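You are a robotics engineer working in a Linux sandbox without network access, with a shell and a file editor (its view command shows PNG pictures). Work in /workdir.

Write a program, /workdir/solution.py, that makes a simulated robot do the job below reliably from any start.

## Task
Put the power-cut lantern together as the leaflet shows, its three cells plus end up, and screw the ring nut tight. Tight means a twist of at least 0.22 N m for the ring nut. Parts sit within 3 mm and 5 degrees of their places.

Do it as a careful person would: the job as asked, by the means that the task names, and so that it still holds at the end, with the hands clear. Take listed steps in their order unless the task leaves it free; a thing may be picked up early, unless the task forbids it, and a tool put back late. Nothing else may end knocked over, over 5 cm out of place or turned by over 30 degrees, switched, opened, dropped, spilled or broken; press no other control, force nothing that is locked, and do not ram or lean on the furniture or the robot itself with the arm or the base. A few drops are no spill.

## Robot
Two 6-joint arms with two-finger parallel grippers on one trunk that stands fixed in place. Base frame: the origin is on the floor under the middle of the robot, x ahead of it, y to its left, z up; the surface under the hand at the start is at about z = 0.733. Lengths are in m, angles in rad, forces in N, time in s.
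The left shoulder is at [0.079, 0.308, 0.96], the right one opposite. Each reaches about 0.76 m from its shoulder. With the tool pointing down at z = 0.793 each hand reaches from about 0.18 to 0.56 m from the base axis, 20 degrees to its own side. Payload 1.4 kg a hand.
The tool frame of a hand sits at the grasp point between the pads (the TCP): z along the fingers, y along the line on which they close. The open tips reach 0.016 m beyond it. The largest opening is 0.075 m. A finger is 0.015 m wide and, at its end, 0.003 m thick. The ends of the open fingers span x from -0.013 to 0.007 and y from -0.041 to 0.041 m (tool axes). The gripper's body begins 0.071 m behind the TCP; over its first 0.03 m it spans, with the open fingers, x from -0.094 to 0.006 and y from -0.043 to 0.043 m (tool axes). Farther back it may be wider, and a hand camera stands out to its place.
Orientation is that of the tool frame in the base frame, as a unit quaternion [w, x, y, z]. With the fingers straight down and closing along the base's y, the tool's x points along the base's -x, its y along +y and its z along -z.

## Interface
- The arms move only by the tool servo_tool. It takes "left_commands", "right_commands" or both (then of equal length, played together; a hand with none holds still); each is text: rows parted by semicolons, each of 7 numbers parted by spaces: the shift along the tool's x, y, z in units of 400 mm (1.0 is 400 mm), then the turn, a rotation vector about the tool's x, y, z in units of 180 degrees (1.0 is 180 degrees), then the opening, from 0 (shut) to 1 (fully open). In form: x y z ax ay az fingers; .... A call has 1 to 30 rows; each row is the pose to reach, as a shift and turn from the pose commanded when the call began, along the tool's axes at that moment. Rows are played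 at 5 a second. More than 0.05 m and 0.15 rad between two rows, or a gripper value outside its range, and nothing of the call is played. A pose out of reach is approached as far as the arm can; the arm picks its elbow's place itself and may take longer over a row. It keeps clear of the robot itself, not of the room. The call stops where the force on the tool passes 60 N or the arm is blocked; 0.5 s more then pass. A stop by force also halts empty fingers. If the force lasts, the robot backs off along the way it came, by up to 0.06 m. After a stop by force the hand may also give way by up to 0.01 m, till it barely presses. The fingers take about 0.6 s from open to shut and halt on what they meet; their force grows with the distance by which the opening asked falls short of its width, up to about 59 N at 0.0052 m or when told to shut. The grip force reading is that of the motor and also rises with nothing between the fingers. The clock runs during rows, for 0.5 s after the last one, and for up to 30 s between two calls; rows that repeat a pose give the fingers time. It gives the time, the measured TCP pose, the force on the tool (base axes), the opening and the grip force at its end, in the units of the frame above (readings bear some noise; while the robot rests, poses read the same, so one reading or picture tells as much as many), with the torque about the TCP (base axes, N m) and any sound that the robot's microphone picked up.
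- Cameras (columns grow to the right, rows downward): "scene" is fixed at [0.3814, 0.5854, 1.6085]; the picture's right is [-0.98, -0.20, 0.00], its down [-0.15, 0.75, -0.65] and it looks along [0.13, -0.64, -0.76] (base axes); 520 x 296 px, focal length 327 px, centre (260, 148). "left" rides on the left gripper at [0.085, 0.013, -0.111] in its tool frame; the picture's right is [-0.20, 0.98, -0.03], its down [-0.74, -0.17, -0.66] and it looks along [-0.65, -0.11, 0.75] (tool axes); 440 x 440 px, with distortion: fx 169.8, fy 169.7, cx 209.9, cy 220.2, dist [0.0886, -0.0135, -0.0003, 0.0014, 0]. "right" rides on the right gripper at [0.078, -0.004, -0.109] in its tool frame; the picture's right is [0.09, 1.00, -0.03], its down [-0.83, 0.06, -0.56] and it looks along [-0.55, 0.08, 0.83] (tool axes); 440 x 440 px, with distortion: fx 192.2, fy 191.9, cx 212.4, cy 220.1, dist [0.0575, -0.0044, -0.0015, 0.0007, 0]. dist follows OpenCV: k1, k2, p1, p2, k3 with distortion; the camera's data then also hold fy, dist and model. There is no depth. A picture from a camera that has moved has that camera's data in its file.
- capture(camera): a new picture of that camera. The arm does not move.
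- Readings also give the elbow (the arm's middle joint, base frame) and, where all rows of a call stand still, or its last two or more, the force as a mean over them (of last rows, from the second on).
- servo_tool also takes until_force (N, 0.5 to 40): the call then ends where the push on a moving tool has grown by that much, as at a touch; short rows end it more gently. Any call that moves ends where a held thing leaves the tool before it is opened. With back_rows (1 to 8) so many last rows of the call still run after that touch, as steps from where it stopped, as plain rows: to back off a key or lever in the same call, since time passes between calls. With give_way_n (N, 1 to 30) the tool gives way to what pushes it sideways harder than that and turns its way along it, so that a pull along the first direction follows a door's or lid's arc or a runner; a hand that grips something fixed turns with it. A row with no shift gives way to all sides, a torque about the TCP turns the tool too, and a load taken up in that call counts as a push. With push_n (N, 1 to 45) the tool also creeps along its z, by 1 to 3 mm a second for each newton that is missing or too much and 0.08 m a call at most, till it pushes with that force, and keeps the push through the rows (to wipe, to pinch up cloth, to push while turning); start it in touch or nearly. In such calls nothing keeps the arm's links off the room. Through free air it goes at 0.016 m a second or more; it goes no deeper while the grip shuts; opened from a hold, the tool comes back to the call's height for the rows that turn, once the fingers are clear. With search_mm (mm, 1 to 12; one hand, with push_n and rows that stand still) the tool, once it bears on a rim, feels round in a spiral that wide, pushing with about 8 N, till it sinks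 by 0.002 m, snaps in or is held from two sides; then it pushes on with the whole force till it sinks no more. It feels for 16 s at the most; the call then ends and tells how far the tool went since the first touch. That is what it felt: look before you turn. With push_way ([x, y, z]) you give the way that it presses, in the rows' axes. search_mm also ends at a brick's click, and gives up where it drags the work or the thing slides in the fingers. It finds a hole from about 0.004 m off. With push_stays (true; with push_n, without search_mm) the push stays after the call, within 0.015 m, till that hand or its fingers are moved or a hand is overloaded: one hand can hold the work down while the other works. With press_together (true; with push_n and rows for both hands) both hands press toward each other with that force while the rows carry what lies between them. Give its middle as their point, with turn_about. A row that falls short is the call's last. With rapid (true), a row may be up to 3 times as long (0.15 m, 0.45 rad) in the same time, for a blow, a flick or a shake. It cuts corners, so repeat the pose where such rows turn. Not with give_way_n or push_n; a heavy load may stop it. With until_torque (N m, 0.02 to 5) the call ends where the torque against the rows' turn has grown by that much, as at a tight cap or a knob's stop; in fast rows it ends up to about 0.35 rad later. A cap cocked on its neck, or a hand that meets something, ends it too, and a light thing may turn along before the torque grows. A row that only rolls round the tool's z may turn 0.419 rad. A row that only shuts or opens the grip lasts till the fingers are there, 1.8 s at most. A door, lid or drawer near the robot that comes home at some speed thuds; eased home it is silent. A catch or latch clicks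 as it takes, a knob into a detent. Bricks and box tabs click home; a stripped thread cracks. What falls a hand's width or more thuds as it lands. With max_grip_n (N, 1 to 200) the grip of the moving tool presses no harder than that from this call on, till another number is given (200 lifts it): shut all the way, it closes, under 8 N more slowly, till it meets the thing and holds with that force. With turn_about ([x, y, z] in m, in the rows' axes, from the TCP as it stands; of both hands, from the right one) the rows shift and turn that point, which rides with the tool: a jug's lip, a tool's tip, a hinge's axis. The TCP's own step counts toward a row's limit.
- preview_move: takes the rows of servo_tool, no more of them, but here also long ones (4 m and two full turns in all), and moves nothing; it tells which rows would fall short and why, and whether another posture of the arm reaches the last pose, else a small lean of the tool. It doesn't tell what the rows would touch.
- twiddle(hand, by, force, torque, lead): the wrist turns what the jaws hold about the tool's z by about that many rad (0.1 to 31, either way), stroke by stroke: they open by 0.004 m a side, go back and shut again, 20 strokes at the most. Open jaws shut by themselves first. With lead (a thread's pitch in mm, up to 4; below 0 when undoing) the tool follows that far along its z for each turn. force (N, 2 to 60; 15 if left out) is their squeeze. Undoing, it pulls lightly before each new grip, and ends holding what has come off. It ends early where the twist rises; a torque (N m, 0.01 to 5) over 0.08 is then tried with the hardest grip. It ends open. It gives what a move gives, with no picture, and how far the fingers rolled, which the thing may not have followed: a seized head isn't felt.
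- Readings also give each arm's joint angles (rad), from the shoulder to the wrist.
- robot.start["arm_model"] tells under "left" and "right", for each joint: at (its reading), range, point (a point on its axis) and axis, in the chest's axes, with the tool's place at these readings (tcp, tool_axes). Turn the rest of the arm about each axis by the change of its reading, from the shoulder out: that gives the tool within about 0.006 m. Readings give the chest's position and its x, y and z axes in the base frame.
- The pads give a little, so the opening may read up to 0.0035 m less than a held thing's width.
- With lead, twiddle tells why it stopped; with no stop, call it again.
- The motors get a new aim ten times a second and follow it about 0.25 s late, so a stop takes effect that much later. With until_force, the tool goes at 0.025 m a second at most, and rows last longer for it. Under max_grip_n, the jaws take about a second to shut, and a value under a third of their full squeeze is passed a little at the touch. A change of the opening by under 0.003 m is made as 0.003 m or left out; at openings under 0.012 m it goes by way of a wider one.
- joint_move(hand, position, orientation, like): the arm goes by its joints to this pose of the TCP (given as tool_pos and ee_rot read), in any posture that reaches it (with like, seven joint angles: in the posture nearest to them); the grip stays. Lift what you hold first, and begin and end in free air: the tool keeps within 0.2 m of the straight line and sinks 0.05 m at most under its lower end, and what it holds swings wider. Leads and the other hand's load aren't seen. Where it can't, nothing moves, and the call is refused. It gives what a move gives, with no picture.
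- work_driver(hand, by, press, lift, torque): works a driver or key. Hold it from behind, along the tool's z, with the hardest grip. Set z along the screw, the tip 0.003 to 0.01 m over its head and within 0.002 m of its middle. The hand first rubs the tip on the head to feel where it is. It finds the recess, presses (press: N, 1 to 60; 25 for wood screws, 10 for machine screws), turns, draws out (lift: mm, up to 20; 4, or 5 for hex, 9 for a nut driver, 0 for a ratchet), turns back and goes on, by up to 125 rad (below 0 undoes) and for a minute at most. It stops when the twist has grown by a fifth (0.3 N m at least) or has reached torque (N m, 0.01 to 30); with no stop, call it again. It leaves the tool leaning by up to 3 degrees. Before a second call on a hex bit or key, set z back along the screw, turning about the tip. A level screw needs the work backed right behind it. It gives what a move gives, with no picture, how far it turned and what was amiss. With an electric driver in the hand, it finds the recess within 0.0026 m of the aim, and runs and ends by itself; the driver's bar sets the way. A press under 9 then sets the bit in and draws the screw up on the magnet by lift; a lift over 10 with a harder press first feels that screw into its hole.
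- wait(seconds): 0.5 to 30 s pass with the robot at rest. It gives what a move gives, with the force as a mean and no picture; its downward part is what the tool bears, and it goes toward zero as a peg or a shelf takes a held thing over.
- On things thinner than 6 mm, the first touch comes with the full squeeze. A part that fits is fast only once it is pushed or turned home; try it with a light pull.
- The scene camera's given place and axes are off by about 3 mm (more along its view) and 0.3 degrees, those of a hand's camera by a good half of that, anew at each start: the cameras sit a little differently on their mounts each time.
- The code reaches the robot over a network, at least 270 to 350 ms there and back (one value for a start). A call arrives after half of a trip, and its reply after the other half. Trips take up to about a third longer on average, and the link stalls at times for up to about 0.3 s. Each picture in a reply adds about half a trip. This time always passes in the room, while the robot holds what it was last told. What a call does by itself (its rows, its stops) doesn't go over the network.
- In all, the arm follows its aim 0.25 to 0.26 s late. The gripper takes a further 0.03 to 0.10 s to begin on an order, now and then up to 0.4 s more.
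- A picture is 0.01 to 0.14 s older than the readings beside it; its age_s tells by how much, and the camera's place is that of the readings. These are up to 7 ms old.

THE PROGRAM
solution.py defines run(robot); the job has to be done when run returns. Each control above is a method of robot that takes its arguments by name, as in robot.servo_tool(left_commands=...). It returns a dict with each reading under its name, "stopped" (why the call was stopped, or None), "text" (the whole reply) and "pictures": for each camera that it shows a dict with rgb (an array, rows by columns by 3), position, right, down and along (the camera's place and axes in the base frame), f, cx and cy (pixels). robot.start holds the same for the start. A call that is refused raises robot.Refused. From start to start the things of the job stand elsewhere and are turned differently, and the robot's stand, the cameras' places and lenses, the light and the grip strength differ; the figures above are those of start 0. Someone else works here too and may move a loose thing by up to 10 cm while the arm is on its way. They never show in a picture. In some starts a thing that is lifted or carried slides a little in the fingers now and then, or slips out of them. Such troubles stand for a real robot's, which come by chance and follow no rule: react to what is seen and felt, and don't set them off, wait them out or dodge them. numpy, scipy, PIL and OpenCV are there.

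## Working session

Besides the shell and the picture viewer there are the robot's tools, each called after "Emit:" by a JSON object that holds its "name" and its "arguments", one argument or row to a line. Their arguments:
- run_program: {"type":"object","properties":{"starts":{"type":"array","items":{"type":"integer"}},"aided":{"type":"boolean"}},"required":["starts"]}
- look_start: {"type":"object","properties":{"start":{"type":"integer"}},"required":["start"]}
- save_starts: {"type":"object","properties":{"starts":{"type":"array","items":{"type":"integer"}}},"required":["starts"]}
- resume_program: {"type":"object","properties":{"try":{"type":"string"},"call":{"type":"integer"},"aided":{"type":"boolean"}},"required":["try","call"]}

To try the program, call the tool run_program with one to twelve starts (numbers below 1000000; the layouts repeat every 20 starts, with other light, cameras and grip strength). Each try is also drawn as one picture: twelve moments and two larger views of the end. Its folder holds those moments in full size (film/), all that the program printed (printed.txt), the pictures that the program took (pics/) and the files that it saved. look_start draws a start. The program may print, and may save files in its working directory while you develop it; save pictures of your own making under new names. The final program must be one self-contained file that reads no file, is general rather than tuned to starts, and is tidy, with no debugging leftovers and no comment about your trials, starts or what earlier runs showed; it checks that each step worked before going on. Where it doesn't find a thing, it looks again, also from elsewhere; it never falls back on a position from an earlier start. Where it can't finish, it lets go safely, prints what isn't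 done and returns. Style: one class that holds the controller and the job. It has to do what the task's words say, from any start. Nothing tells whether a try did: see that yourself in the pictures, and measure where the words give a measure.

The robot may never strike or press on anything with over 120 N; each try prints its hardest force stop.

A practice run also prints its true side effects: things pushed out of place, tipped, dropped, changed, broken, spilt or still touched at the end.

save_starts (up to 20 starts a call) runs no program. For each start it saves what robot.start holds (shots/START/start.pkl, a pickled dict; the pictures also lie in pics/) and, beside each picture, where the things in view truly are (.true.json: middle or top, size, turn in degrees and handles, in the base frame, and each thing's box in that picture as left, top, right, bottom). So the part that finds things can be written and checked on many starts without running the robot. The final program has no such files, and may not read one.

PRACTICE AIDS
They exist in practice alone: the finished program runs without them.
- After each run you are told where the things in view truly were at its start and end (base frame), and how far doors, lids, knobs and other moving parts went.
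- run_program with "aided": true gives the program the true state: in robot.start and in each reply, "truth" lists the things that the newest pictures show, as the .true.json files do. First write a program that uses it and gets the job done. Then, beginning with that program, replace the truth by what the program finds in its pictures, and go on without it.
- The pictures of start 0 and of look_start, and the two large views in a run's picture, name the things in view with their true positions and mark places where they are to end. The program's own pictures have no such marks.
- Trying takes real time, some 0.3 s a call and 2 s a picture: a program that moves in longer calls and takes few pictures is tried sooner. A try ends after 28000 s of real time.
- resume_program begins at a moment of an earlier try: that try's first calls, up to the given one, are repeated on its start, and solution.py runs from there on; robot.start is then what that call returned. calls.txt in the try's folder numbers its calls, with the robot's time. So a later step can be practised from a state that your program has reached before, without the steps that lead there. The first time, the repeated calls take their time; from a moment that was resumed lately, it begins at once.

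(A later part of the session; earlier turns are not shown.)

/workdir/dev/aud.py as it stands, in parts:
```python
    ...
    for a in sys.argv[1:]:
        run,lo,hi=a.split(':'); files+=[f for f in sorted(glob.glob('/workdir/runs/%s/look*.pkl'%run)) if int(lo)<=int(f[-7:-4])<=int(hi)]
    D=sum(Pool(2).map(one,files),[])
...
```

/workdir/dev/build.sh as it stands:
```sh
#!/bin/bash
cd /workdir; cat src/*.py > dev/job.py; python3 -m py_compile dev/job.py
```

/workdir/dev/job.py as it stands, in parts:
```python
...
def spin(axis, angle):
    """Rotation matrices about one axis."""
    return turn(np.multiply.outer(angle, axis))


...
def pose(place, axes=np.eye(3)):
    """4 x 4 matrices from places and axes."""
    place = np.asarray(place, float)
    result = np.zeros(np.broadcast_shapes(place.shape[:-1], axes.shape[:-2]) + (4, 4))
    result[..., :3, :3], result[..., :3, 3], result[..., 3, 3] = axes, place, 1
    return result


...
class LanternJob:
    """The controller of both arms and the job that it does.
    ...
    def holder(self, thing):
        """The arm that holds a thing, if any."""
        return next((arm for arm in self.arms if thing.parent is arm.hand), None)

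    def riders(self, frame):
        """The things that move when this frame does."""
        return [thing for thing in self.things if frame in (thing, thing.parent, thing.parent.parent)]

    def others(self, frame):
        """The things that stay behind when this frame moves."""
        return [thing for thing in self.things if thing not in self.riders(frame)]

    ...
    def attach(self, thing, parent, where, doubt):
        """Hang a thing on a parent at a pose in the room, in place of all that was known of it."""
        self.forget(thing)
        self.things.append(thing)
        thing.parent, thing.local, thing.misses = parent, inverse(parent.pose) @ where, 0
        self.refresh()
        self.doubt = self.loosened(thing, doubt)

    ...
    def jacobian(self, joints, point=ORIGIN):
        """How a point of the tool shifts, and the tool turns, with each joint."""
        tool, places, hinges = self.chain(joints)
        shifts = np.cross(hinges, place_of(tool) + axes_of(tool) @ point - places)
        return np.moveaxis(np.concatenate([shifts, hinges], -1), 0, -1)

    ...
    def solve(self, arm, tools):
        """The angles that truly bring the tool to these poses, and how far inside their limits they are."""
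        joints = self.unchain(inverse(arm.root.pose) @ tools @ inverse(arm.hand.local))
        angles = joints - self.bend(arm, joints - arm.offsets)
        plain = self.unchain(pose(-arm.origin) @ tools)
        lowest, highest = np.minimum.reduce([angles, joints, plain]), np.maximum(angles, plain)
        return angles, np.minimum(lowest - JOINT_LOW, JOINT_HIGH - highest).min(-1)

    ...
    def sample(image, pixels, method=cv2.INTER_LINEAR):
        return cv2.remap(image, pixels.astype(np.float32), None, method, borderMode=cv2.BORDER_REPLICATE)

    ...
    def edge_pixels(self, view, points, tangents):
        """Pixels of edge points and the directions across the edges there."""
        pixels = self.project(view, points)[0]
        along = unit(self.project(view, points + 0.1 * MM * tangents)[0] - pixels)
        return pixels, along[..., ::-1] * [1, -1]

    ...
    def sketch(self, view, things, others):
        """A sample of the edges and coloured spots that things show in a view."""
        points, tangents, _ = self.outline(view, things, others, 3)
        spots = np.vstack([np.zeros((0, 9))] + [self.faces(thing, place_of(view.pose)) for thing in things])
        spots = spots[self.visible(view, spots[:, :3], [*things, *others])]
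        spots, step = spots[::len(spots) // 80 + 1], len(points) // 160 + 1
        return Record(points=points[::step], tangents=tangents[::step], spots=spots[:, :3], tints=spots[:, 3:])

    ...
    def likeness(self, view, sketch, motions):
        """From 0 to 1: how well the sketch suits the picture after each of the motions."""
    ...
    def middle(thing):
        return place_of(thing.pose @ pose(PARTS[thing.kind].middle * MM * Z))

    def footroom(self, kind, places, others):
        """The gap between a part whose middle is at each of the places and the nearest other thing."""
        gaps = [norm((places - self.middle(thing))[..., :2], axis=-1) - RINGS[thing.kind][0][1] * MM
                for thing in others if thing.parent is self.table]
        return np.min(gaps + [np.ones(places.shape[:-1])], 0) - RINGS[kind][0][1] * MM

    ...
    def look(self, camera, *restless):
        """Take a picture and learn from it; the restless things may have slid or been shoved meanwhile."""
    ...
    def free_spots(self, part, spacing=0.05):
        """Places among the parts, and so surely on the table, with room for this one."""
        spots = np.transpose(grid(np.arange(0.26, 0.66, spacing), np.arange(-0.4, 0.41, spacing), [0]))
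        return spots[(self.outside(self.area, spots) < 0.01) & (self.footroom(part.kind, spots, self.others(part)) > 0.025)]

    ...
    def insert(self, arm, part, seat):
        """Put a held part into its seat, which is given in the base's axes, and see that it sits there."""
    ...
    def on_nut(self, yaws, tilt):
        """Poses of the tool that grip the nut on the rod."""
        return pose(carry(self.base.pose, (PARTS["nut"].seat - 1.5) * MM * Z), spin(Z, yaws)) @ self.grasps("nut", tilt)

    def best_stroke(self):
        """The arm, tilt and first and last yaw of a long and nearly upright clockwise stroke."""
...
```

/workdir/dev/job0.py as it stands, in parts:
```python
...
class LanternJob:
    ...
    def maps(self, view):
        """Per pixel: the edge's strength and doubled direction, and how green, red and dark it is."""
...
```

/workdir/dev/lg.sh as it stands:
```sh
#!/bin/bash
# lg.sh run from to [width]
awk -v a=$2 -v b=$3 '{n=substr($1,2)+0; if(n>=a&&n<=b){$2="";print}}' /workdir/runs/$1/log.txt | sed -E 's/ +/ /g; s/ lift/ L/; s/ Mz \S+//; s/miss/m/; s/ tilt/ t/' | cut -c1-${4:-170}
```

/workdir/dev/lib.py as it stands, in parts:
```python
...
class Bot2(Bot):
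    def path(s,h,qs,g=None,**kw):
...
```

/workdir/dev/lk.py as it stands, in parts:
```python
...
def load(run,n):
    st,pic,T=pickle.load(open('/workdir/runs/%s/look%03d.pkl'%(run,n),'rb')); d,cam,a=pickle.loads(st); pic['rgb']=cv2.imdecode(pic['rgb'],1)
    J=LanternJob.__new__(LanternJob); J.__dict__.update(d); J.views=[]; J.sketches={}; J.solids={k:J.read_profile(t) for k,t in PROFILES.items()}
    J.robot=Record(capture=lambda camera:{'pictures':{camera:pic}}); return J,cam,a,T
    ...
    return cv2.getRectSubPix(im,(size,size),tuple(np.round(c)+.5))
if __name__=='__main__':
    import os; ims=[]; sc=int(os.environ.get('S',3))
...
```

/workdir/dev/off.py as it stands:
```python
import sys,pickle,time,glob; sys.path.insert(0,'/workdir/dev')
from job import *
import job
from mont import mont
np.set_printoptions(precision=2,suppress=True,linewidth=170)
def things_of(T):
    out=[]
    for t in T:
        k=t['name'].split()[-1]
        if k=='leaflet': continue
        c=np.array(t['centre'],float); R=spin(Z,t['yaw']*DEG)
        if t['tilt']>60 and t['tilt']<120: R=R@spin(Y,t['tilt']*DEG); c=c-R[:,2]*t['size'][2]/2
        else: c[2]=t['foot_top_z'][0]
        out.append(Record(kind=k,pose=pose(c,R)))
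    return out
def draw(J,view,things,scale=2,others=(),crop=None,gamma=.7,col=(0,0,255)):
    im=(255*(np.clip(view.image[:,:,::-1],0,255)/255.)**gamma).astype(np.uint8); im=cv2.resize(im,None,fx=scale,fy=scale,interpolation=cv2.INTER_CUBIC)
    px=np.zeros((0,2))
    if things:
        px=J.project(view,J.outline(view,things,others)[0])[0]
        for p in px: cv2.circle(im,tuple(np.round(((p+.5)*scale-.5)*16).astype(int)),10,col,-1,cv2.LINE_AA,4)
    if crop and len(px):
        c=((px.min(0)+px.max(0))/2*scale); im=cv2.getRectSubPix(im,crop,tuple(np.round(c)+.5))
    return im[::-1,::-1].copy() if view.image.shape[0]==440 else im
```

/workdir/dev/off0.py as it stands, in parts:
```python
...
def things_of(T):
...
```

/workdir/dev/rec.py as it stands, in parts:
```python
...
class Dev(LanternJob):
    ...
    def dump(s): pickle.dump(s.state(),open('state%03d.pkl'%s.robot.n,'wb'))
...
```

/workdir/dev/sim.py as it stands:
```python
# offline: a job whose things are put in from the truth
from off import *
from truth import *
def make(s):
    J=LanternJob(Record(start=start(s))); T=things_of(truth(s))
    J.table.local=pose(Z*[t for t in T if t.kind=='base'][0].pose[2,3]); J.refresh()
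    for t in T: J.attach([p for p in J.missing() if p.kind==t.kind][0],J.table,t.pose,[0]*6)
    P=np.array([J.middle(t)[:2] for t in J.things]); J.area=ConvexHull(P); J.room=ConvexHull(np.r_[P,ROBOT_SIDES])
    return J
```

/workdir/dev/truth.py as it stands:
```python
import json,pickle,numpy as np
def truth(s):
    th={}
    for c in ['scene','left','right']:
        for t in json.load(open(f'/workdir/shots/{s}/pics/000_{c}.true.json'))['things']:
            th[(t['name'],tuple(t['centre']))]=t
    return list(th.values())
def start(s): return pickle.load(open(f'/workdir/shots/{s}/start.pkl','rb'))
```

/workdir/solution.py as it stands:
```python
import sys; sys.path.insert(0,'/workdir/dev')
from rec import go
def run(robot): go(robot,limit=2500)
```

```bash
cd /workdir/dev; cat > fr.py <<'E'
from lk import *
R=[];seen=set()
for f in sorted(sum((glob.glob('/workdir/runs/%s*/look*.pkl'%r) for r in sys.argv[1:]),[])):
    st,pic,T=pickle.load(open(f,'rb')); d,cam,a=pickle.loads(st)
    J=LanternJob.__new__(LanternJob); J.__dict__.update(d)
    for arm in J.arms:
        if tuple(arm.command) in seen or J.load(arm) or arm.lift: continue
        seen.add(tuple(arm.command))
        R.append([1000*(arm.command-arm.motors),arm.way,-J.jacobian(arm.angles+arm.offsets,HAND_MIDDLE)[2],arm.motors,[hash(f.split('/')[-2]+arm.name)%1000]*6])
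R=np.array(R); print(len(R))
def rob(A,y):
    w=np.ones(len(y))
    for _ in range(20):
        x=np.linalg.lstsq(A*w[:,None],y*w,rcond=None)[0]; r=y-A@x; w=1/np.sqrt(1+(r/4)**2)
    return x,1.48*np.median(abs(r)),np.sqrt((r**2).mean())
for j in range(6):
    e,w,g,q,h=R[:,:,j].T
    print(j,'lever %.2f..%.2f'%(g.min(),g.max()),*rob(np.c_[w,w*0+1],e),'|',*rob(np.c_[w,w*0+1,w*abs(g),g],e))
    print('    ',[np.round(rob(np.c_[w,w*0+1][h==k],e[h==k])[0]).tolist() for k in np.unique(h)])
E
python3 fr.py 024
```

```text
239
0 lever 0.00..0.00 [ 8.17 -0.83] 2.532199101996058 2.569350537157873 | [ 8.17 -0.83  0.    0.  ] 2.532199101996058 2.569350537157873
     [[10.0, -1.0], [8.0, 1.0], [7.0, -2.0], [8.0, -1.0], [8.0, -0.0], [7.0, -1.0]]
1 lever 0.21..0.58 [22.11  2.2 ] 6.748734870158497 9.659047654772449 | [ 0.8  -0.02 66.07 -8.62] 4.018106599569211 5.697736585670045
     [[23.0, 0.0], [30.0, -2.0], [22.0, 4.0], [22.0, 3.0], [21.0, 2.0], [18.0, 2.0]]
2 lever 0.20..0.36 [18.27 -4.37] 5.728118518330885 10.743024108444176 | [ 10.65   0.76  26.19 -17.5 ] 5.203343323414425 10.636679772980022
     [[15.0, -1.0], [18.0, -4.0], [18.0, -6.0], [21.0, -3.0], [19.0, -5.0], [17.0, -5.0]]
3 lever -0.01..0.13 [21.64 -1.55] 5.608160430977721 8.736056523945688 | [ 18.55  -0.52  51.94 -12.74] 5.101343949041998 8.556415234817704
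     [[20.0, -4.0], [20.0, -1.0], [26.0, 1.0], [22.0, -2.0], [21.0, -0.0], [19.0, -1.0]]
4 lever -0.04..0.03 [18.56  0.93] 3.6280192455704006 3.7636632010678657 | [17.54  0.69 97.67  7.37] 3.6370486502000303 3.7090936909394667
     [[15.0, 0.0], [21.0, 1.0], [19.0, 3.0], [21.0, -0.0], [18.0, 1.0], [18.0, -0.0]]
5 lever -0.00..0.01 [14.08 -0.13] 4.041404478993933 4.014288008218301 | [  14.12   -0.1  -314.14 -373.06] 3.9118856784477876 3.9887860158691826
     [[16.0, 1.0], [14.0, 1.0], [15.0, -1.0], [11.0, -2.0], [11.0, 0.0], [16.0, 2.0]]
```

```bash
cd /workdir/dev; cat >> fr.py <<'E'
m=R[:,3,2]>.75; R=R[m]
for j in (1,2,3,4):
    e,w,g,q,h=R[:,:,j].T; G=R[:,2,1:4]
    print(j,*rob(np.c_[w,w*abs(g),g],e)); print('  ',*rob(np.c_[w,w*abs(g),1+0*g],e)); print('  ',*rob(np.c_[w,w[:,None]*G,G],e))
e,w,g,q,h=R[:,:,1].T
print([np.round(rob(np.c_[w*g,g][h==k],e[h==k])[0]).tolist() for k in np.unique(h)])
E
python3 fr.py 024 | tail -13
```

```text
1 [ 0.9  65.81 -8.68] 3.8167398353830193 3.697105218519959
   [ 0.39 66.31 -3.09] 3.641434015923954 3.8762588032604004
   [  7.75  76.11 -33.38 -16.56  -9.78  -2.85  17.34] 3.225395479566421 3.5151112180380744
2 [ 10.87  25.43 -14.86] 4.788991286091334 5.333000098969378
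   [10.73 26.06 -4.27] 4.854180176167373 5.337556300469209
   [ 10.66   2.37  23.91  -2.6    1.89 -15.57  -7.35] 4.647212316945418 5.344999692560018
3 [ 18.62  48.3  -21.81] 4.633442202468633 5.162300178121269
   [18.44 52.77 -1.38] 4.639564645708351 5.203686499307269
   [ 16.09  -4.5   12.29  55.37 -10.57   6.38   7.14] 4.6047221544127 5.0902506744952145
4 [17.77 82.88 15.27] 3.421631655999947 3.816603542051347
   [17.83 68.68  0.75] 3.631414612893802 3.7392200622001135
   [ 20.79   5.94 -15.46  -0.7   -3.34   9.76 -14.7 ] 3.5405145533511417 3.7161035724355176
[[71.0, -8.0], [70.0, -9.0], [67.0, -8.0], [68.0, -11.0], [66.0, -7.0], [66.0, -11.0]]
```

```bash
cd /workdir/dev; cat t9.py; grep "circle wind" ../runs/024_start9/log.txt | awk '{print $1,$7,$8,$9,$11,$15,$17}' | tr '\n' ';' | cut -c1-3500
```

```text
from sim import *
for s in range(int(sys.argv[1]),20,2):
    J=make(s); t=time.time(); c0=J.outlook(J.base.pose,J.parts[1:]); t1=time.time()-t; p0=J.base.pose[:2,3]
    l=J.better_site(J.parts[1:]); o='%.2f %5.2f %5.1f'%(*p0,c0)
    if l: J.attach(J.base,J.table,l.goal,[0]*6); o+=' -> %.2f %5.2f %5.1f (%.1f) '%(*l.goal[:2,3],J.outlook(l.goal,J.parts[1:]),l.cost)
    else: o+=' '*27
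    t2=time.time()-t; loose=J.parts[1:]
    while loose:
        l=min((J.route(p,J.base.pose@J.seats(p.kind),True) for p in loose if p.kind==loose[0].kind),key=lambda l:l.cost); p=l.part; loose=[q for q in loose if q is not p]
        o+='%s %4.1f%s%s '%(p.kind[:2],l.cost,l.arm.name[0],' ' if l.seated else '*')
        J.attach(p,J.base,l.goal if l.seated else J.base.pose@J.seats(p.kind)[0],[0]*6)
    print('%2d'%s,o,'%.1f %.0f %.0fs'%(t1,t2,time.time()-t))
#332 -0.3 1.6 -0.5 -2.00 3 0.11;#333 4.8 5.3 -3.5 -3.00 -0 0.15;#334 5.5 2.2 -3.7 -5.20 2 0.13;#335 1.3 0.3 -0.0 0.00 0 0.11;#337 0.4 -0.1 2.4 0.00 -2 -0.06;#343 -0.4 -0.1 3.0 -6.20 8 0.11;#344 -2.0 0.7 1.7 -7.80 7 0.08;#345 -0.8 0.7 1.0 -8.20 8 0.10;#346 0.5 -1.2 5.7 0.00 1 0.12;#348 0.6 -0.4 1.7 0.00 -2 -0.04;#363 -0.8 0.3 -1.4 -8.00 9 0.09;#364 -2.5 1.9 -3.2 -9.00 9 0.07;#365 0.5 2.5 -2.0 -10.00 7 0.04;#366 0.9 1.6 0.6 0.00 1 0.03;#368 1.2 -1.2 2.5 0.00 -2 -0.05;#375 -4.9 3.5 -6.0 -10.00 9 0.09;#376 5.7 14.0 -7.0 -10.00 8 0.11;#377 11.1 8.2 -4.5 -10.60 7 0.09;#378 6.6 4.1 1.6 0.00 -0 0.05;#380 -0.3 -0.1 2.5 0.00 -2 -0.04;#386 -5.8 6.9 -5.9 -10.90 10 0.15;#387 1.1 13.8 -8.2 -13.30 12 0.08;#388 10.7 13.9 -6.7 -13.30 11 0.11;#389 3.1 4.8 1.3 0.00 -1 0.08;#391 0.2 -0.7 0.5 0.00 -1 -0.08;#394 -1.9 2.3 -4.7 -13.30 12 0.12;#395 -0.9 2.8 -4.1 -11.50 10 0.09;#396 2.9 2.9 -3.5 -11.50 9 0.08;#397 2.4 -1.1 3.7 0.00 0 0.09;#399 0.3 -0.4 3.7 0.00 -1 -0.03;#403 -3.0 0.4 -3.9 -11.50 11 0.08;#404 -3.0 2.3 -5.6 -10.00 8 0.11;#405 0.4 1.5 -5.1 -10.90 9 0.09;#406 1.7 1.7 0.1 0.00 -3 0.13;#408 -0.2 -0.3 1.7 0.00 -1 -0.04;#412 -2.1 1.4 -2.7 -10.90 10 0.05;#413 -3.5 2.8 -4.3 -10.90 10 0.10;#414 1.6 3.5 -2.1 -10.30 8 0.05;#415 0.5 -1.0 0.6 0.00 6 0.08;#417 2.6 -2.0 3.3 0.00 0 -0.06;#435 -3.5 2.8 -4.7 -10.30 10 0.08;#436 -3.1 2.2 -4.7 -10.30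 10 0.12;#437 0.4 2.3 -5.3 -11.50 10 0.13;#438 2.2 0.6 1.6 0.00 -0 0.06;#440 -0.2 -0.3 2.8 0.00 -2 -0.07;#484 -1.3 3.2 -5.0 -12.10 10 0.13;#485 2.1 4.2 -7.2 -12.10 10 0.14;#486 3.8 3.0 -6.1 -12.70 10 0.08;#487 2.7 -0.1 -0.1 0.00 -0 0.07;#489 0.2 -0.2 2.6 0.00 -2 -0.08;#496 1.0 3.6 3.8 -12.70 13 0.09;#497 3.9 2.5 2.7 -12.70 13 0.08;#498 6.5 1.8 4.4 -10.00 9 0.09;#499 3.6 -2.0 9.3 0.00 4 0.08;#501 0.4 -0.6 3.7 0.00 -1 -0.02;#505 1.7 2.7 -1.7 -10.00 9 0.07;#506 4.5 2.5 -3.8 -10.00 9 0.08;#507 3.9 2.3 -2.1 -10.00 7 0.09;#508 1.9 0.0 2.6 0.00 -4 0.12;#510 1.3 -1.1 3.5 0.00 -2 -0.08;#514 -1.1 4.2 -1.3 -10.00 10 0.12;#515 1.5 6.1 -3.5 -11.50 10 0.12;#516 4.9 5.2 -2.4 -11.50 9 0.09;#517 2.7 1.6 2.8 0.00 2 0.05;
```

```bash
cd /workdir/dev; ./lg.sh 024_start9 322 540 200 | grep -E "look|MISHAP" | sed -E 's/ look left fix//; s/ look right fix//; s/CATCH table//' | cut -c1-130 | head -50; cat > /tmp/q.py <<'E'
import sys; sys.path.insert(0,'/workdir/dev')
from lk import *
J,cam,a,T=load('024_start9',381)
s=J.best_stroke(); print(s.arm.name,s.tilt/DEG,s.first/DEG,s.last/DEG,J.base.pose[:3,3]); print(J.solve(s.arm,J.on_nut(np.linspace(s.first,s.last,7),s.tilt))[0])
E
python3 /tmp/q.py; grep -n "tilt\|lift" ../runs/023_start12/solution.py | head -20
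```

```text
#323 2.0 -0.2 1.5 [([0.583, 0.026, 0.829], 87.0, 0), ([0.583, 0.026, 0.931], -153.0, 0)] [ ba*48 ] 
#326 0.8 1.6 0.9 [([0.583, 0.026, 0.829], 87.0, 0), ([0.583, 0.026, 0.931], -153.0, 0)] [ ba*41 ]  CATCH base 2 2 1/0 -0 6
#338 3.3 0.8 1.3 [([0.58, 0.026, 0.829], 53.0, 0), ([0.58, 0.026, 0.931], 109.0, 0)] [ ba*39 ] 
#349 3.7 -0.9 1.6 [([0.579, 0.027, 0.829], 53.0, 0), ([0.579, 0.027, 0.931], 9.0, 0)] [ ba*39 ] 
#352 MISHAP the grip on the nut reads 34 mm advance > screw > wind
#357 2.4 -1.0 0.2 [([0.579, 0.027, 0.829], 53.0, 0), ([0.579, 0.027, 0.931], 9.0, 0)] [ ba*43 ] 
#360 2.2 1.2 0.5 [([0.579, 0.027, 0.829], 53.0, 0), ([0.579, 0.027, 0.931], 9.0, 0)] [ ba*39 ] 
#369 0.3 0.4 -1.3 [([0.579, 0.027, 0.829], 53.0, 0), ([0.579, 0.027, 0.931], -104.0, 0)] [ ba*38 ] CATCH base 2 1 1/0 -0 3
#381 -7.4 -10.8 0.8 [([0.59, 0.039, 0.829], 7.0, 0), ([0.59, 0.039, 0.931], -150.0, 0)] [ ba*35 ]  CATCH base 1 3 1/0 -0 5
#392 -0.8 1.5 0.6 [([0.585, 0.03, 0.829], -15.0, 0), ([0.585, 0.03, 0.93], 82.0, 0)] [ ba*40 ] 
#400 0.1 2.0 0.8 [([0.584, 0.027, 0.829], -17.0, 0), ([0.584, 0.027, 0.93], -35.0, 0)] [ ba*43 ] 
#409 1.8 3.5 0.6 [([0.581, 0.027, 0.829], -21.0, 0), ([0.581, 0.027, 0.93], -152.0, 0)] [ ba*37 ]  CATCH base 5 -1 1/-0 -0 8
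#418 1.1 2.0 0.5 [([0.581, 0.026, 0.829], -21.0, 0), ([0.581, 0.026, 0.929], 93.0, 0)] [ ba*40 ] 
#423 MISHAP the grip on the nut reads 34 mm advance > screw > wind
#428 -2.4 1.0 1.7 [([0.581, 0.026, 0.829], -21.0, 0), ([0.581, 0.026, 0.929], 93.0, 0)] [ ba*39 ] 
#431 -3.3 5.2 -1.3 [([0.581, 0.026, 0.829], -21.0, 0), ([0.581, 0.026, 0.929], 93.0, 0)] [ ba*39 ]  CATCH base 1 -0 1/-0 -0 4
#441 0.6 2.5 0.9 [([0.578, 0.026, 0.829], -23.0, 0), ([0.578, 0.026, 0.929], -22.0, 0)] [ ba*41 ]  CATCH base 1 -3 0/-0 -0 7
#446 MISHAP the grip on the nut reads 34 mm advance > screw > wind
#451 -3.7 1.6 1.9 [([0.579, 0.026, 0.829], -24.0, 0), ([0.579, 0.026, 0.929], -22.0, 0)] [ ba*37 ] 
#454 -0.9 4.1 0.3 [([0.579, 0.026, 0.829], -24.0, 0), ([0.579, 0.026, 0.929], -22.0, 0)] [ ba*43 ] 
#457 MISHAP the grip on the nut reads 34 mm advance > screw > wind
#462 -5.5 1.1 1.6 [([0.579, 0.026, 0.829], -24.0, 0), ([0.579, 0.026, 0.929], -22.0, 0)] [ ba*41 ]  CATCH base 3 -0 1/-0 -0 -8
#465 -2.2 3.6 0.7 [([0.579, 0.026, 0.829], -24.0, 0), ([0.579, 0.026, 0.929], -22.0, 0)] [ ba*43 ] 
#470 MISHAP the grip on the nut reads 34 mm advance > screw > wind
#475 -6.0 1.0 1.7 [([0.579, 0.026, 0.829], -24.0, 0), ([0.579, 0.026, 0.929], -22.0, 0)] [ ba*39 ]  CATCH base 4 -0 2/-0 -0 -8
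#478 -7.8 2.1 0.1 [([0.579, 0.026, 0.829], -24.0, 0), ([0.579, 0.026, 0.929], -22.0, 0)] [ ba*46 ]  CATCH base 2 -3 1/-0 -0 8
#490 -6.4 0.8 1.8 [([0.577, 0.026, 0.829], -24.0, 0), ([0.577, 0.026, 0.929], -130.0, 0)] [ ba*40 ] 
#502 -7.9 0.2 0.6 [([0.577, 0.026, 0.829], -24.0, 0), ([0.577, 0.026, 0.929], 116.0, 0)] [ ba*39 ] 
#511 -6.5 0.7 0.4 [([0.575, 0.028, 0.829], -22.0, 0), ([0.575, 0.028, 0.928], 0.0, 0)] [ ba*43 ] 
#519 MISHAP a pose was out of reach advance > screw > wind > set_fingers > play
left 45.0 25.0 -80.0 [0.58 0.04 0.74]
[[-0.64  1.06  0.52  1.07  0.71 -1.  ]
 [-0.61  0.8   1.02  0.63  0.53 -0.65]
 [-0.56  0.7   1.22  0.43  0.3  -0.36]
 [-0.51  0.67  1.28  0.36  0.05 -0.1 ]
 [-0.45  0.7   1.22  0.42 -0.21  0.16]
 [-0.4   0.8   1.04  0.61 -0.44  0.45]
 [-0.37  1.04  0.57  1.03 -0.62  0.79]]
7:        S=J.best_stroke(p); a=S.arm; print(a.name,S.tilt/DEG,S.first/DEG,S.last/DEG)
12:            J.circle(p,S,y,y-d,lift=-15. if k==0 else -30.); y-=d
14:            R.capture(camera='right'); T=[(t['yaw'],t['tilt']) for t in R.truth if t['name'].split()[-1] in('nut','base')]
```

```bash
cd /workdir/dev; cat > /tmp/q.py <<'E'
import sys; sys.path.insert(0,'/workdir/dev')
from sim import *
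J=make(0); arm=J.arms[0]
for d in (.36,.39,.42,.45,.48,.51,.54,.57):
    J.attach(J.base,J.table,pose([.06+d*.8,.3-d*.6,.733]),[0]*6); o='%.2f '%d
    yaws=np.arange(200,-200,-5)*DEG
    for tilt in range(0,55,5):
        a,s=J.solve(arm,J.on_nut(yaws,tilt*DEG)); f=(s>.03)&(a[:,2]>.8)&(abs(yaws-a[:,0])<np.pi); o+=' %d:%3d'%(tilt,5*f.sum())
    print(o)
for s in range(20):
    J=make(s); D=lambda p:np.min([norm((p-a.origin)[...,:2],axis=-1) for a in J.arms],0); F=J.free_spots(J.base,.02); F=F[abs(F[:,1])<.16]
    print(s,J.base.pose[:2,3],'%.2f'%D(J.base.pose[:3,3]),len(F),'nearest %.2f'%D(F).min(),F[D(F).argmin(),:2],'n<.46',(D(F)<.46).sum())
E
python3 /tmp/q.py; tail -n 12 ../runs/023_start12/printed.txt | cut -c1-200;  head -n 2 ../runs/023_start12/printed.txt | cut -c1-200
```

```text
0.36  0:240 5:230 10:230 15:220 20:215 25:210 30:200 35:200 40:190 45:180 50:175
0.39  0:235 5:230 10:230 15:220 20:215 25:210 30:200 35:190 40:190 45:180 50:175
0.42  0:235 5:230 10:225 15:220 20:210 25:200 30:190 35:180 40:180 45:175 50:170
0.45  0: 90 5:180 10:210 15:190 20:180 25:180 30:175 35:170 40:170 45:170 50:165
0.48  0:  5 5:  0 10:  0 15:120 20:150 25:160 30:160 35:160 40:160 45:160 50:160
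0.51  0:  0 5:  0 10:  0 15:  0 20: 50 25:105 30:125 35:135 40:140 45:145 50:150
0.54  0:  0 5:  0 10:  0 15:  0 20:  0 25:  0 30: 80 35:100 40:115 45:125 50:130
0.57  0:  0 5:  0 10:  0 15:  0 20:  0 25:  0 30:  0 35: 60 40: 90 45:100 50:110
0 [ 0.55 -0.12] 0.52 34 nearest 0.43 [ 0.4  -0.04] n<.46 4
1 [0.72 0.12] 0.68 19 nearest 0.54 [0.58 0.14] n<.46 0
2 [ 0.54 -0.04] 0.55 40 nearest 0.30 [ 0.32 -0.16] n<.46 6
3 [ 0.65 -0.08] 0.63 9 nearest 0.59 [ 0.6  -0.06] n<.46 0
4 [ 0.57 -0.03] 0.58 21 nearest 0.33 [0.34 0.12] n<.46 10
5 [ 0.33 -0.38] 0.28 10 nearest 0.34 [ 0.36 -0.14] n<.46 10
6 [ 0.48 -0.18] 0.43 16 nearest 0.45 [0.44 0.06] n<.46 2
7 [0.52 0.05] 0.52 90 nearest 0.36 [0.38 0.14] n<.46 32
8 [ 0.49 -0.04] 0.50 64 nearest 0.43 [0.44 0.1 ] n<.46 8
9 [ 0.65 -0.01] 0.65 40 nearest 0.54 [ 0.58 -0.16] n<.46 0
10 [0.6  0.09] 0.58 33 nearest 0.45 [0.46 0.1 ] n<.46 1
11 [ 0.6  -0.06] 0.60 22 nearest 0.56 [ 0.58 -0.08] n<.46 0
12 [ 0.42 -0.02] 0.46 102 nearest 0.30 [ 0.26 -0.08] n<.46 58
13 [ 0.56 -0.12] 0.53 19 nearest 0.51 [ 0.54 -0.14] n<.46 0
14 [ 0.57 -0.02] 0.58 30 nearest 0.40 [0.38 0.06] n<.46 9
15 [ 0.63 -0.03] 0.63 40 nearest 0.49 [ 0.52 -0.14] n<.46 0
16 [0.47 0.07] 0.47 43 nearest 0.41 [0.44 0.14] n<.46 10
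17 [ 0.55 -0.16] 0.51 1 nearest 0.50 [ 0.54 -0.16] n<.46 0
18 [ 0.69 -0.01] 0.69 52 nearest 0.52 [0.52 0.06] n<.46 0
19 [0.67 0.11] 0.64 30 nearest 0.52 [0.56 0.14] n<.46 0
55 [3.2, 1.1, 27.5] [0.15, 0.01, 0.2] 29.0 [(-92.0, 0), (-84.0, 0)]
47 [3.6, 1.4, 27.1] [0.2, -0.05, 0.24] 35.0 [(-92.0, 0), (-91.0, 0)]
39 [0.0, -2.1, 22.4] [0.2, 0.02, 0.29] 40.0 [(-92.0, 0), (-98.0, 0)]
31 [-1.3, -0.6, 22.0] [0.24, -0.04, 0.3] 41.0 [(-92.0, 0), (-105.0, 0)]
23 [-2.5, -3.7, 27.5] [0.36, -0.12, 0.3] 44.0 [(-92.0, 0), (-112.0, 0)]
15 [-0.4, -1.5, 29.8] [0.3, -0.04, 0.42] 53.0 [(-92.0, 0), (-119.0, 0)]
7 [-1.1, -2.7, 26.4] [0.56, -0.06, 0.48] 61.0 [(-93.0, 0), (-126.0, 0)]
-1 [-1.8, -3.2, 26.7] [0.42, 0.04, 0.5] 67.0 [(-93.0, 0), (-133.0, 0)]
-9 [-1.8, -3.8, 26.6] [0.71, -0.2, 0.57] 66.0 [(-94.0, 0), (-140.0, 0)]
-17 [-2.8, -4.4, 26.9] [0.8, -0.25, 0.49] 62.0 [(-96.0, 0), (-148.0, 0)]
-25 [-1.3, -2.6, 28.1] [0.56, 0.04, 0.57] 70.0 [(-98.0, 0), (-155.0, 0)]
[{'name': 'ring nut', 'centre': [0.423, -0.018, 0.915], 'size': [0.028, 0.028, 0.038], 'yaw': -155.0, 'tilt': 0, 'foot_top_z': [0.896, 0.934]}]
right 14.999999999999998 115.0 -40.0
85 [3.9, 1.0, 14.8] [0.15, -0.06, 0.07] 17.0 [(-92.0, 0), (-60.0, 0)]
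```

```bash
cd /workdir/dev; cat > aud2.py <<'E'
from lk import *
from multiprocessing import Pool
def parts(J,view,sk):
    px,ac=J.edge_pixels(view,sk.points,sk.tangents); f=J.sample(view.maps.edges,px[None])[0]; u,v=ac.T
    e=(f[:,0]*(u*u-v*v)+f[:,1]*2*u*v)
    L=J.likeness(view,sk,np.eye(4)[None])[0]
    c=e/(norm(f,axis=1)+.05)
    return L,e.mean(),L/(.15+e.mean()),c.mean(),(c>.5).mean(),len(e)
def one(f):
    run,n=f.split('/')[-2],int(f[-7:-4]); J,cam,a,T=load(run,n); v=J.look(cam,*a); out=[]; T=things_of(T); rng=np.random.default_rng(n)
    for t in J.things:
        if t.kind not in('tower','globe','cell'): continue
        e=min([norm(J.middle(t)-J.middle(x)) for x in T if x.kind==t.kind]+[9])
        if .006<e<8: continue
        tag=t.kind+('/held' if J.holder(t) else '/in' if t.parent is J.base else '')
        for absent in (0,1):
            if absent:
                if t.parent is not J.table or t is J.base: continue
                g=Record(kind=t.kind,pose=pose(spin(Z,rng.uniform(0,7))@X*rng.uniform(.06,.1))@t.pose)
                if J.footroom(t.kind,J.middle(g),J.others(t))<0: continue
            sk=J.sketch(v,[g] if absent else J.riders(t),J.others(t))
            if len(sk.points)>20 and len(sk.spots)>20: out.append((tag,absent,cam.name=='scene',parts(J,v,sk),run,n))
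    return out
if __name__=='__main__':
    files=[]
    for a in sys.argv[1:]:
        run,lo,hi=a.split(':'); files+=[f for f in sorted(glob.glob('/workdir/runs/%s/look*.pkl'%run)) if int(lo)<=int(f[-7:-4])<=int(hi)]
    D=sum(Pool(2).map(one,files),[]); pickle.dump(D,open('/tmp/aud2.pkl','wb'))
    for k in sorted({d[:2] for d in D}):
        x=np.array([d[3] for d in D if d[:2]==k])
        print(k,len(x),*np.round(np.percentile(x[:,:5],[50,90,100] if k[1] else [0,10,50],axis=0),2).T)
E
./build.sh; time python3 aud2.py 024_start2:20:370 024_start9:20:322 024_start6:20:160
```

```text
('cell', 0) 19 [0.27 0.58 0.73] [0.4  0.62 0.71] [0.49 0.76 0.85] [0.45 0.69 0.77] [0.62 0.78 0.89]
('cell', 1) 19 [0.03 0.06 0.07] [0.   0.11 0.14] [0.25 0.35 0.37] [0.04 0.15 0.22] [0.18 0.3  0.42]
('cell/held', 0) 15 [0.39 0.5  0.62] [0.46 0.61 0.75] [0.54 0.59 0.67] [0.58 0.65 0.8 ] [0.71 0.81 0.9 ]
('cell/in', 0) 31 [0.22 0.26 0.55] [0.47 0.48 0.6 ] [0.34 0.42 0.75] [0.5  0.56 0.71] [0.64 0.67 0.81]
('globe', 0) 23 [0.22 0.26 0.34] [0.18 0.2  0.26] [0.54 0.62 0.89] [0.36 0.42 0.51] [0.53 0.58 0.66]
('globe', 1) 22 [0.14 0.21 0.28] [0.01 0.08 0.13] [0.92 0.99 1.  ] [0.08 0.19 0.25] [0.16 0.29 0.36]
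('tower', 0) 20 [0.4  0.43 0.54] [0.34 0.45 0.58] [0.53 0.6  0.74] [0.44 0.57 0.66] [0.55 0.71 0.79]
('tower', 1) 17 [0.13 0.23 0.28] [0.01 0.11 0.17] [0.88 0.98 1.  ] [0.09 0.18 0.2 ] [0.12 0.35 0.36]
('tower/held', 0) 1 [0.31 0.31 0.31] [0.43 0.43 0.43] [0.53 0.53 0.53] [0.56 0.56 0.56] [0.72 0.72 0.72]
real	2m28.280s
user	4m48.594s
sys	0m0.933s
```

```bash
cd /workdir/dev; sed -i "/if t.kind not in('tower'/d; s/if .006<e<8/if .025<e<8/; s/if len(sk.points)>20 and len(sk.spots)>20:/if len(sk.points)>20:/; s/(c>.5).mean(),len(e)/(c>.5).mean(),len(e),len(sk.spots)/" aud2.py; (python3 aud2.py 024_start2:20:212 024_start2:240:370 024_start9:20:322 024_start6:20:125 > /tmp/aud2.txt 2>&1 &); ./lg.sh 024_start6 100 200 180 | cut -c1-175 | grep -v "settle"
```

```text
#101 r slide release m -0.3 -0.2 1.1 L 0.00 w 42.2 Fz -2 rel 0.3 0.6 0.4 t 0.2 0.1
#102 look right fix -0.3 -1.0 -0.7 rel 0.5 0.8 -0.0 t -0.0 -0.3 true 1 -1 -0 [ ho63 ba*60 hd71 nu77 gl33 ] CATCH base 2 -3 0/-0 -0 4
#103 look left fix -0.1 0.0 0.0 rel 0.3 0.9 0.1 t -0.0 -0.3 true 1 -1 -0 [ ba62 nu63 ]
#103 SEATED cell rel 0.3 0.9 0.1 t -0.0 -0.3
#103 STEP
#103 PICK housing left angle 55 [ 0.6538 -0.0176 0.7644]
#104 r travel park m -3.1 1.0 4.6 L 0.00 w 42.2 Fz -2
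#105 l travel pick m -0.0 -0.0 1.6 L 0.00 w 49.0 Fz 1
#106 look left fix -1.8 -3.4 0.3 [ ho*71 ] CATCH table
#107 l slide pick m -0.2 0.1 2.2 L 0.00 w 49.0 Fz 1
#108 look left fix -0.0 0.2 -0.4 [ ho*45 ]
#111 l slide hoist m 1.1 -0.4 -4.9 L 0.80 w 39.1 Fz -4
#112 look left fix -0.0 0.0 0.1 [ ho*58 ]
#112 INSERT housing left
#113 l travel bring m -0.7 0.8 4.9 L 0.96 w 39.1 Fz -3 rel 0.2 0.5 194.7 t -0.3 0.3
#114 look left fix 3.3 1.4 0.4 rel 2.8 1.7 195.0 t -0.2 0.0 true 3 1 194 [ ho*52 ] CATCH table
#115 r travel watch m 0.3 0.5 4.8 L 0.00 w 42.2 Fz 2 rel 2.8 1.7 194.9 t -0.2 0.0
#116 look right fix 0.4 -0.9 1.5 rel 3.2 1.2 195.5 t -0.1 -0.1 true 3 1 194 [ ba53 hd53 nu67 to65 gl48 ho38 ]
#117 l slide lower m 0.6 -0.5 -4.5 L 0.83 w 39.1 Fz 2 rel 0.1 0.2 169.5 t 0.3 -0.4
#118 l slide lower m -0.0 -0.2 1.3 L 0.83 w 39.1 Fz 0 rel -0.2 -0.6 145.2 t 0.0 0.3
#119 l slide thread m 0.5 -0.4 4.2 L 0.83 w 39.1 Fz 1 rel 0.9 -0.5 118.1 t -0.3 0.1
#120 look left fix -1.2 0.1 0.7 rel 0.2 -1.1 118.8 t -0.1 0.1 true -0 -2 118 [ to54 ho*58 ] CATCH base 2 -2 -0/-0 -0 -3
#121 look right fix -0.0 -0.1 -0.2 rel 0.3 -1.1 119.0 t -0.1 0.1 true -0 -2 118 [ ba61 hd48 nu68 to62 gl46 ho56 ]
#123 l slide lower m -0.2 -0.1 -0.3 L 0.83 w 39.1 Fz 2 rel -0.1 -0.2 94.6 t -0.1 0.1
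#124 l slide lower m -0.4 -0.2 2.2 L 0.83 w 39.1 Fz 2 rel -0.2 -0.3 77.2 t -0.2 0.1
#125 l slide lower m 0.0 -0.3 -0.5 L 0.83 w 39.1 Fz 2 rel 0.1 -0.1 44.4 t -0.1 -0.1
#126 l slide thread m -0.1 0.2 -0.2 L 0.83 w 39.1 Fz 1 rel -0.0 0.4 14.7 t -0.1 -0.1
#127 look left fix -0.5 1.1 0.0 rel -6.7 7.9 14.9 t -0.0 -0.2 true -0 -0 14 [ to48 ho*48 ] CATCH base -3 -6 0/-0 0 -9
#128 look right fix 0.0 0.0 0.2 rel -6.5 7.7 14.6 t -0.0 -0.2 true -0 -0 14 [ ba22 hd52 nu67 to65 ho48 ]
#133 l slide lower m 1.2 -3.1 8.5 L 0.83 w 39.1 Fz 4 rel 2.6 -4.6 4.5 t -1.0 1.1
#134 l jiggle lower m -3.6 3.2 3.9 L 0.83 w 39.1 Fz 6 rel -4.8 4.6 -0.1 t 0.9 -1.0
#135 look left fix 0.8 0.5 -0.5 rel -10.6 12.2 -0.4 t 1.2 -1.1 true -0 -0 0 [ to52 ho*51 ] CATCH base -0 -10 0/-0 0 12
#136 look right fix 0.4 0.2 -0.0 rel -10.7 12.2 -0.1 t 1.2 -1.2 true -0 -0 0 [ hd53 nu62 to64 ho48 ]
#138 l slide release m 4.8 -5.8 5.3 L 0.00 w 47.1 Fz -2 rel -10.7 12.2 -0.1 t 1.2 -1.2
#139 look left fix 0.2 0.1 -1.6 rel -11.0 12.5 0.4 t 0.0 0.3 true -0 -0 0 [ ba*67 hd76 to42 ]
#140 look right fix -0.1 0.3 0.2 rel -10.5 12.0 0.1 t -0.0 0.3 true -0 -0 0 [ ba39 hd51 nu66 to63 ]
#140 SEATED housing rel -10.5 12.0 0.1 t -0.0 0.3
#140 STEP
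#140 PICK tower right angle 30 [ 0.3583 -0.4547 0.7544]
#142 l travel park m -0.0 0.4 2.6 L 0.00 w 47.1 Fz -2
#143 r travel pick m 0.4 -0.3 -1.1 L 0.00 w 42.2 Fz 1
#144 look right fix -0.1 1.2 -0.8 [ hd60 to*35 ] CATCH table
#145 r slide pick m -1.5 0.5 -1.4 L 0.00 w 42.2 Fz 2
#146 look right fix -0.3 0.3 -0.7 [ hd68 to*39 ]
#149 r slide hoist m 0.4 -0.2 0.9 L 0.20 w 17.1 Fz -2
#150 look right fix -0.7 -1.3 0.3 [ hd69 to*30 ] CATCH table CATCH tower -0 2 9/7 2 -0
#150 INSERT tower right
#151 r travel bring m 1.0 0.8 1.0 L 0.36 w 17.1 Fz 2 rel 1.0 1.3 116.2 t -0.1 0.0
#152 look right fix 0.6 -0.4 -1.0 rel 5.5 2.1 109.8 t -1.3 -0.1 true 16 -10 105 [ ba*49 gl50 to*57 ] CATCH tower -0 1 -4/1 0 -0
#153 l travel watch m -0.3 0.1 -0.1 L 0.00 w 47.1 Fz -2 rel 5.5 2.1 109.7 t -1.4 -0.1
#154 look left fix -0.1 1.1 1.2 rel 5.9 2.3 109.7 t -1.4 -0.2 true 16 -10 105 [ ba59 hd55 nu59 ]
#155 r slide thread m 0.0 -0.0 -0.2 L 0.43 w 17.1 Fz 2 rel 0.2 0.0 95.8 t -0.2 -0.1
#156 look right fix -0.1 0.4 1.1 rel 1.4 1.5 96.8 t 0.2 0.2 true 11 -11 92 [ ba*48 gl46 to*52 ] CATCH base -1 2 -0/0 -0 -2
#157 look left fix -0.2 0.1 -0.0 rel 1.5 1.6 96.9 t 0.1 0.1 true 11 -11 92 [ ba57 hd57 nu62 ]
#160 r slide lower m 0.3 0.1 0.4 L 0.43 w 17.1 Fz 2 rel 0.3 0.1 77.4 t -0.0 -0.0
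#161 r slide lower m 0.0 -0.1 0.7 L 0.43 w 17.1 Fz 1 rel -0.1 -0.1 55.6 t 0.1 -0.0
#162 r slide lower m 4.7 -1.3 3.9 L 0.43 w 17.1 Fz 2 rel 5.2 -1.3 28.9 t -0.9 -0.1
#163 r slide lower m 8.4 -7.0 5.6 L 0.43 w 17.1 Fz 4 rel 9.8 -7.9 0.7 t -2.3 1.4
#164 look right fix 2.1 -6.3 1.9 rel 7.7 -12.6 2.8 t -1.5 1.9 true 20 -24 -4 [ ba*24 nu67 gl41 to*34 ] CATCH table CATCH base -6 -2 0/-0 0 -11
#165 look left fix 0.0 0.3 0.2 rel 7.7 -12.6 2.8 t -1.6 1.9 true 20 -24 -4 [ ba42 hd58 nu64 ]
#166 heard: thud
#167 r slide release m 0.1 -0.6 0.5 L 0.00 w 29.3 Fz -3 rel 7.7 -12.6 2.8 t -1.6 1.9
#168 look right fix -3.0 5.4 -1.6 rel 9.6 -11.7 -0.6 t -1.4 0.7 true 188 -100 -81 [ ba*40 nu70 gl52 ] CATCH table CATCH base -1 2 -0/0 0 4
#169 look left fix -0.1 -0.1 -0.2 rel 10.1 -11.5 -0.9 t -1.1 0.8 true 188 -100 -81 [ ba46 hd59 nu66 ]
#169 SEATED tower rel 10.1 -11.5 -0.9 t -1.1 0.8
#169 STEP
#169 PICK globe left angle 55 [0.6105 0.1639 0.7633]
#170 r travel park m -2.8 0.4 2.7 L 0.00 w 29.3 Fz -2
#171 l travel pick m 0.2 -0.2 1.2 L 0.00 w 74.9 Fz 2
#172 look left fix -6.7 1.4 -8.1 [ gl*36 ] CATCH table CATCH globe 15 -3 3/-0 -0 -9
#173 l slide pick m 0.5 1.0 1.0 L 0.00 w 74.9 Fz 1
#174 look left fix 0.9 4.1 3.8 [ gl*30 ] CATCH table CATCH globe -15 5 -2/-0 -0 5
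#177 l slide hoist m -0.2 -0.2 -2.4 L 0.30 w 54.7 Fz -4
#178 look left fix -0.0 -0.0 0.0 [ gl*27 ] CATCH globe 8 0 -0/0 -5 -0
#178 INSERT globe left
#178 MISHAP the globe can't be put down as it is held advance > insert > bring
#180 l slide hoist m -1.2 0.0 -1.9 L 0.30 w 54.7 Fz -3
#181 STEP
#181 PUT globe left [ 0.46 -0. 0.7296] [0. 0. 1.]
#182 l travel bring m -0.1 -0.9 0.6 L 0.30 w 54.7 Fz -2
#183 look left fix -0.1 -1.2 0.5 [ ba32 nu64 gl*33 ]
#184 l slide put_down m -0.2 0.7 -0.4 L 0.54 w 54.7 Fz 1
#185 look left fix 0.2 -0.7 2.9 [ ba51 nu66 gl*37 ] CATCH globe 10 -2 -2/1 3 -0
#186 l slide put_down m 3.8 -2.2 6.2 L 0.54 w 54.7 Fz 3
#188 l slide release m -0.0 0.3 -0.1 L 0.00 w 74.9 Fz -2
#189 look left fix 1.0 -0.9 0.4 [ ba32 nu65 gl*52 ] CATCH globe -15 5 -2/0 0 2
#189 STEP
#189 PICK globe right angle 30 [0.4531 0.0081 0.7636]
#190 l travel park m -1.5 -0.3 2.9 L 0.00 w 74.9 Fz -3
#191 r travel pick m -0.6 0.4 0.5 L 0.00 w 74.9 Fz 1
#192 look right fix -0.2 0.9 -0.5 [ nu73 gl*49 ]
#193 r slide pick m -0.2 -0.1 0.2 L 0.00 w 74.9 Fz 2
#194 look right fix 0.9 1.3 1.2 [ nu69 gl*51 ] CATCH table CATCH globe 2 -1 0/-0 0 -7
#197 r slide hoist m -2.7 -1.9 -3.1 L 0.30 w 55.1 Fz -3
#198 look right fix -2.0 -1.7 -2.4 [ nu74 gl*42 ] CATCH table CATCH globe 1 2 1/2 -1 -0
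#198 INSERT globe right
#199 r travel bring m -0.0 0.3 1.7 L 0.38 w 55.1 Fz 2 rel 0.2 0.6 127.3 t -0.1 -0.3
#200 look right fix 0.8 0.6 -0.0 rel -1.3 -1.1 127.3 t -0.1 -0.1 true 10 -11 127 [ ba*29 nu71 gl*42 ] CATCH base -4 -5 0/-0 0 7
```

```bash
cd /workdir/dev; sleep 100; cat /tmp/aud2.txt; RAW=1 S=2 python3 lk.py 024_start6 172 174 178 185
```

```text
(no output)
```

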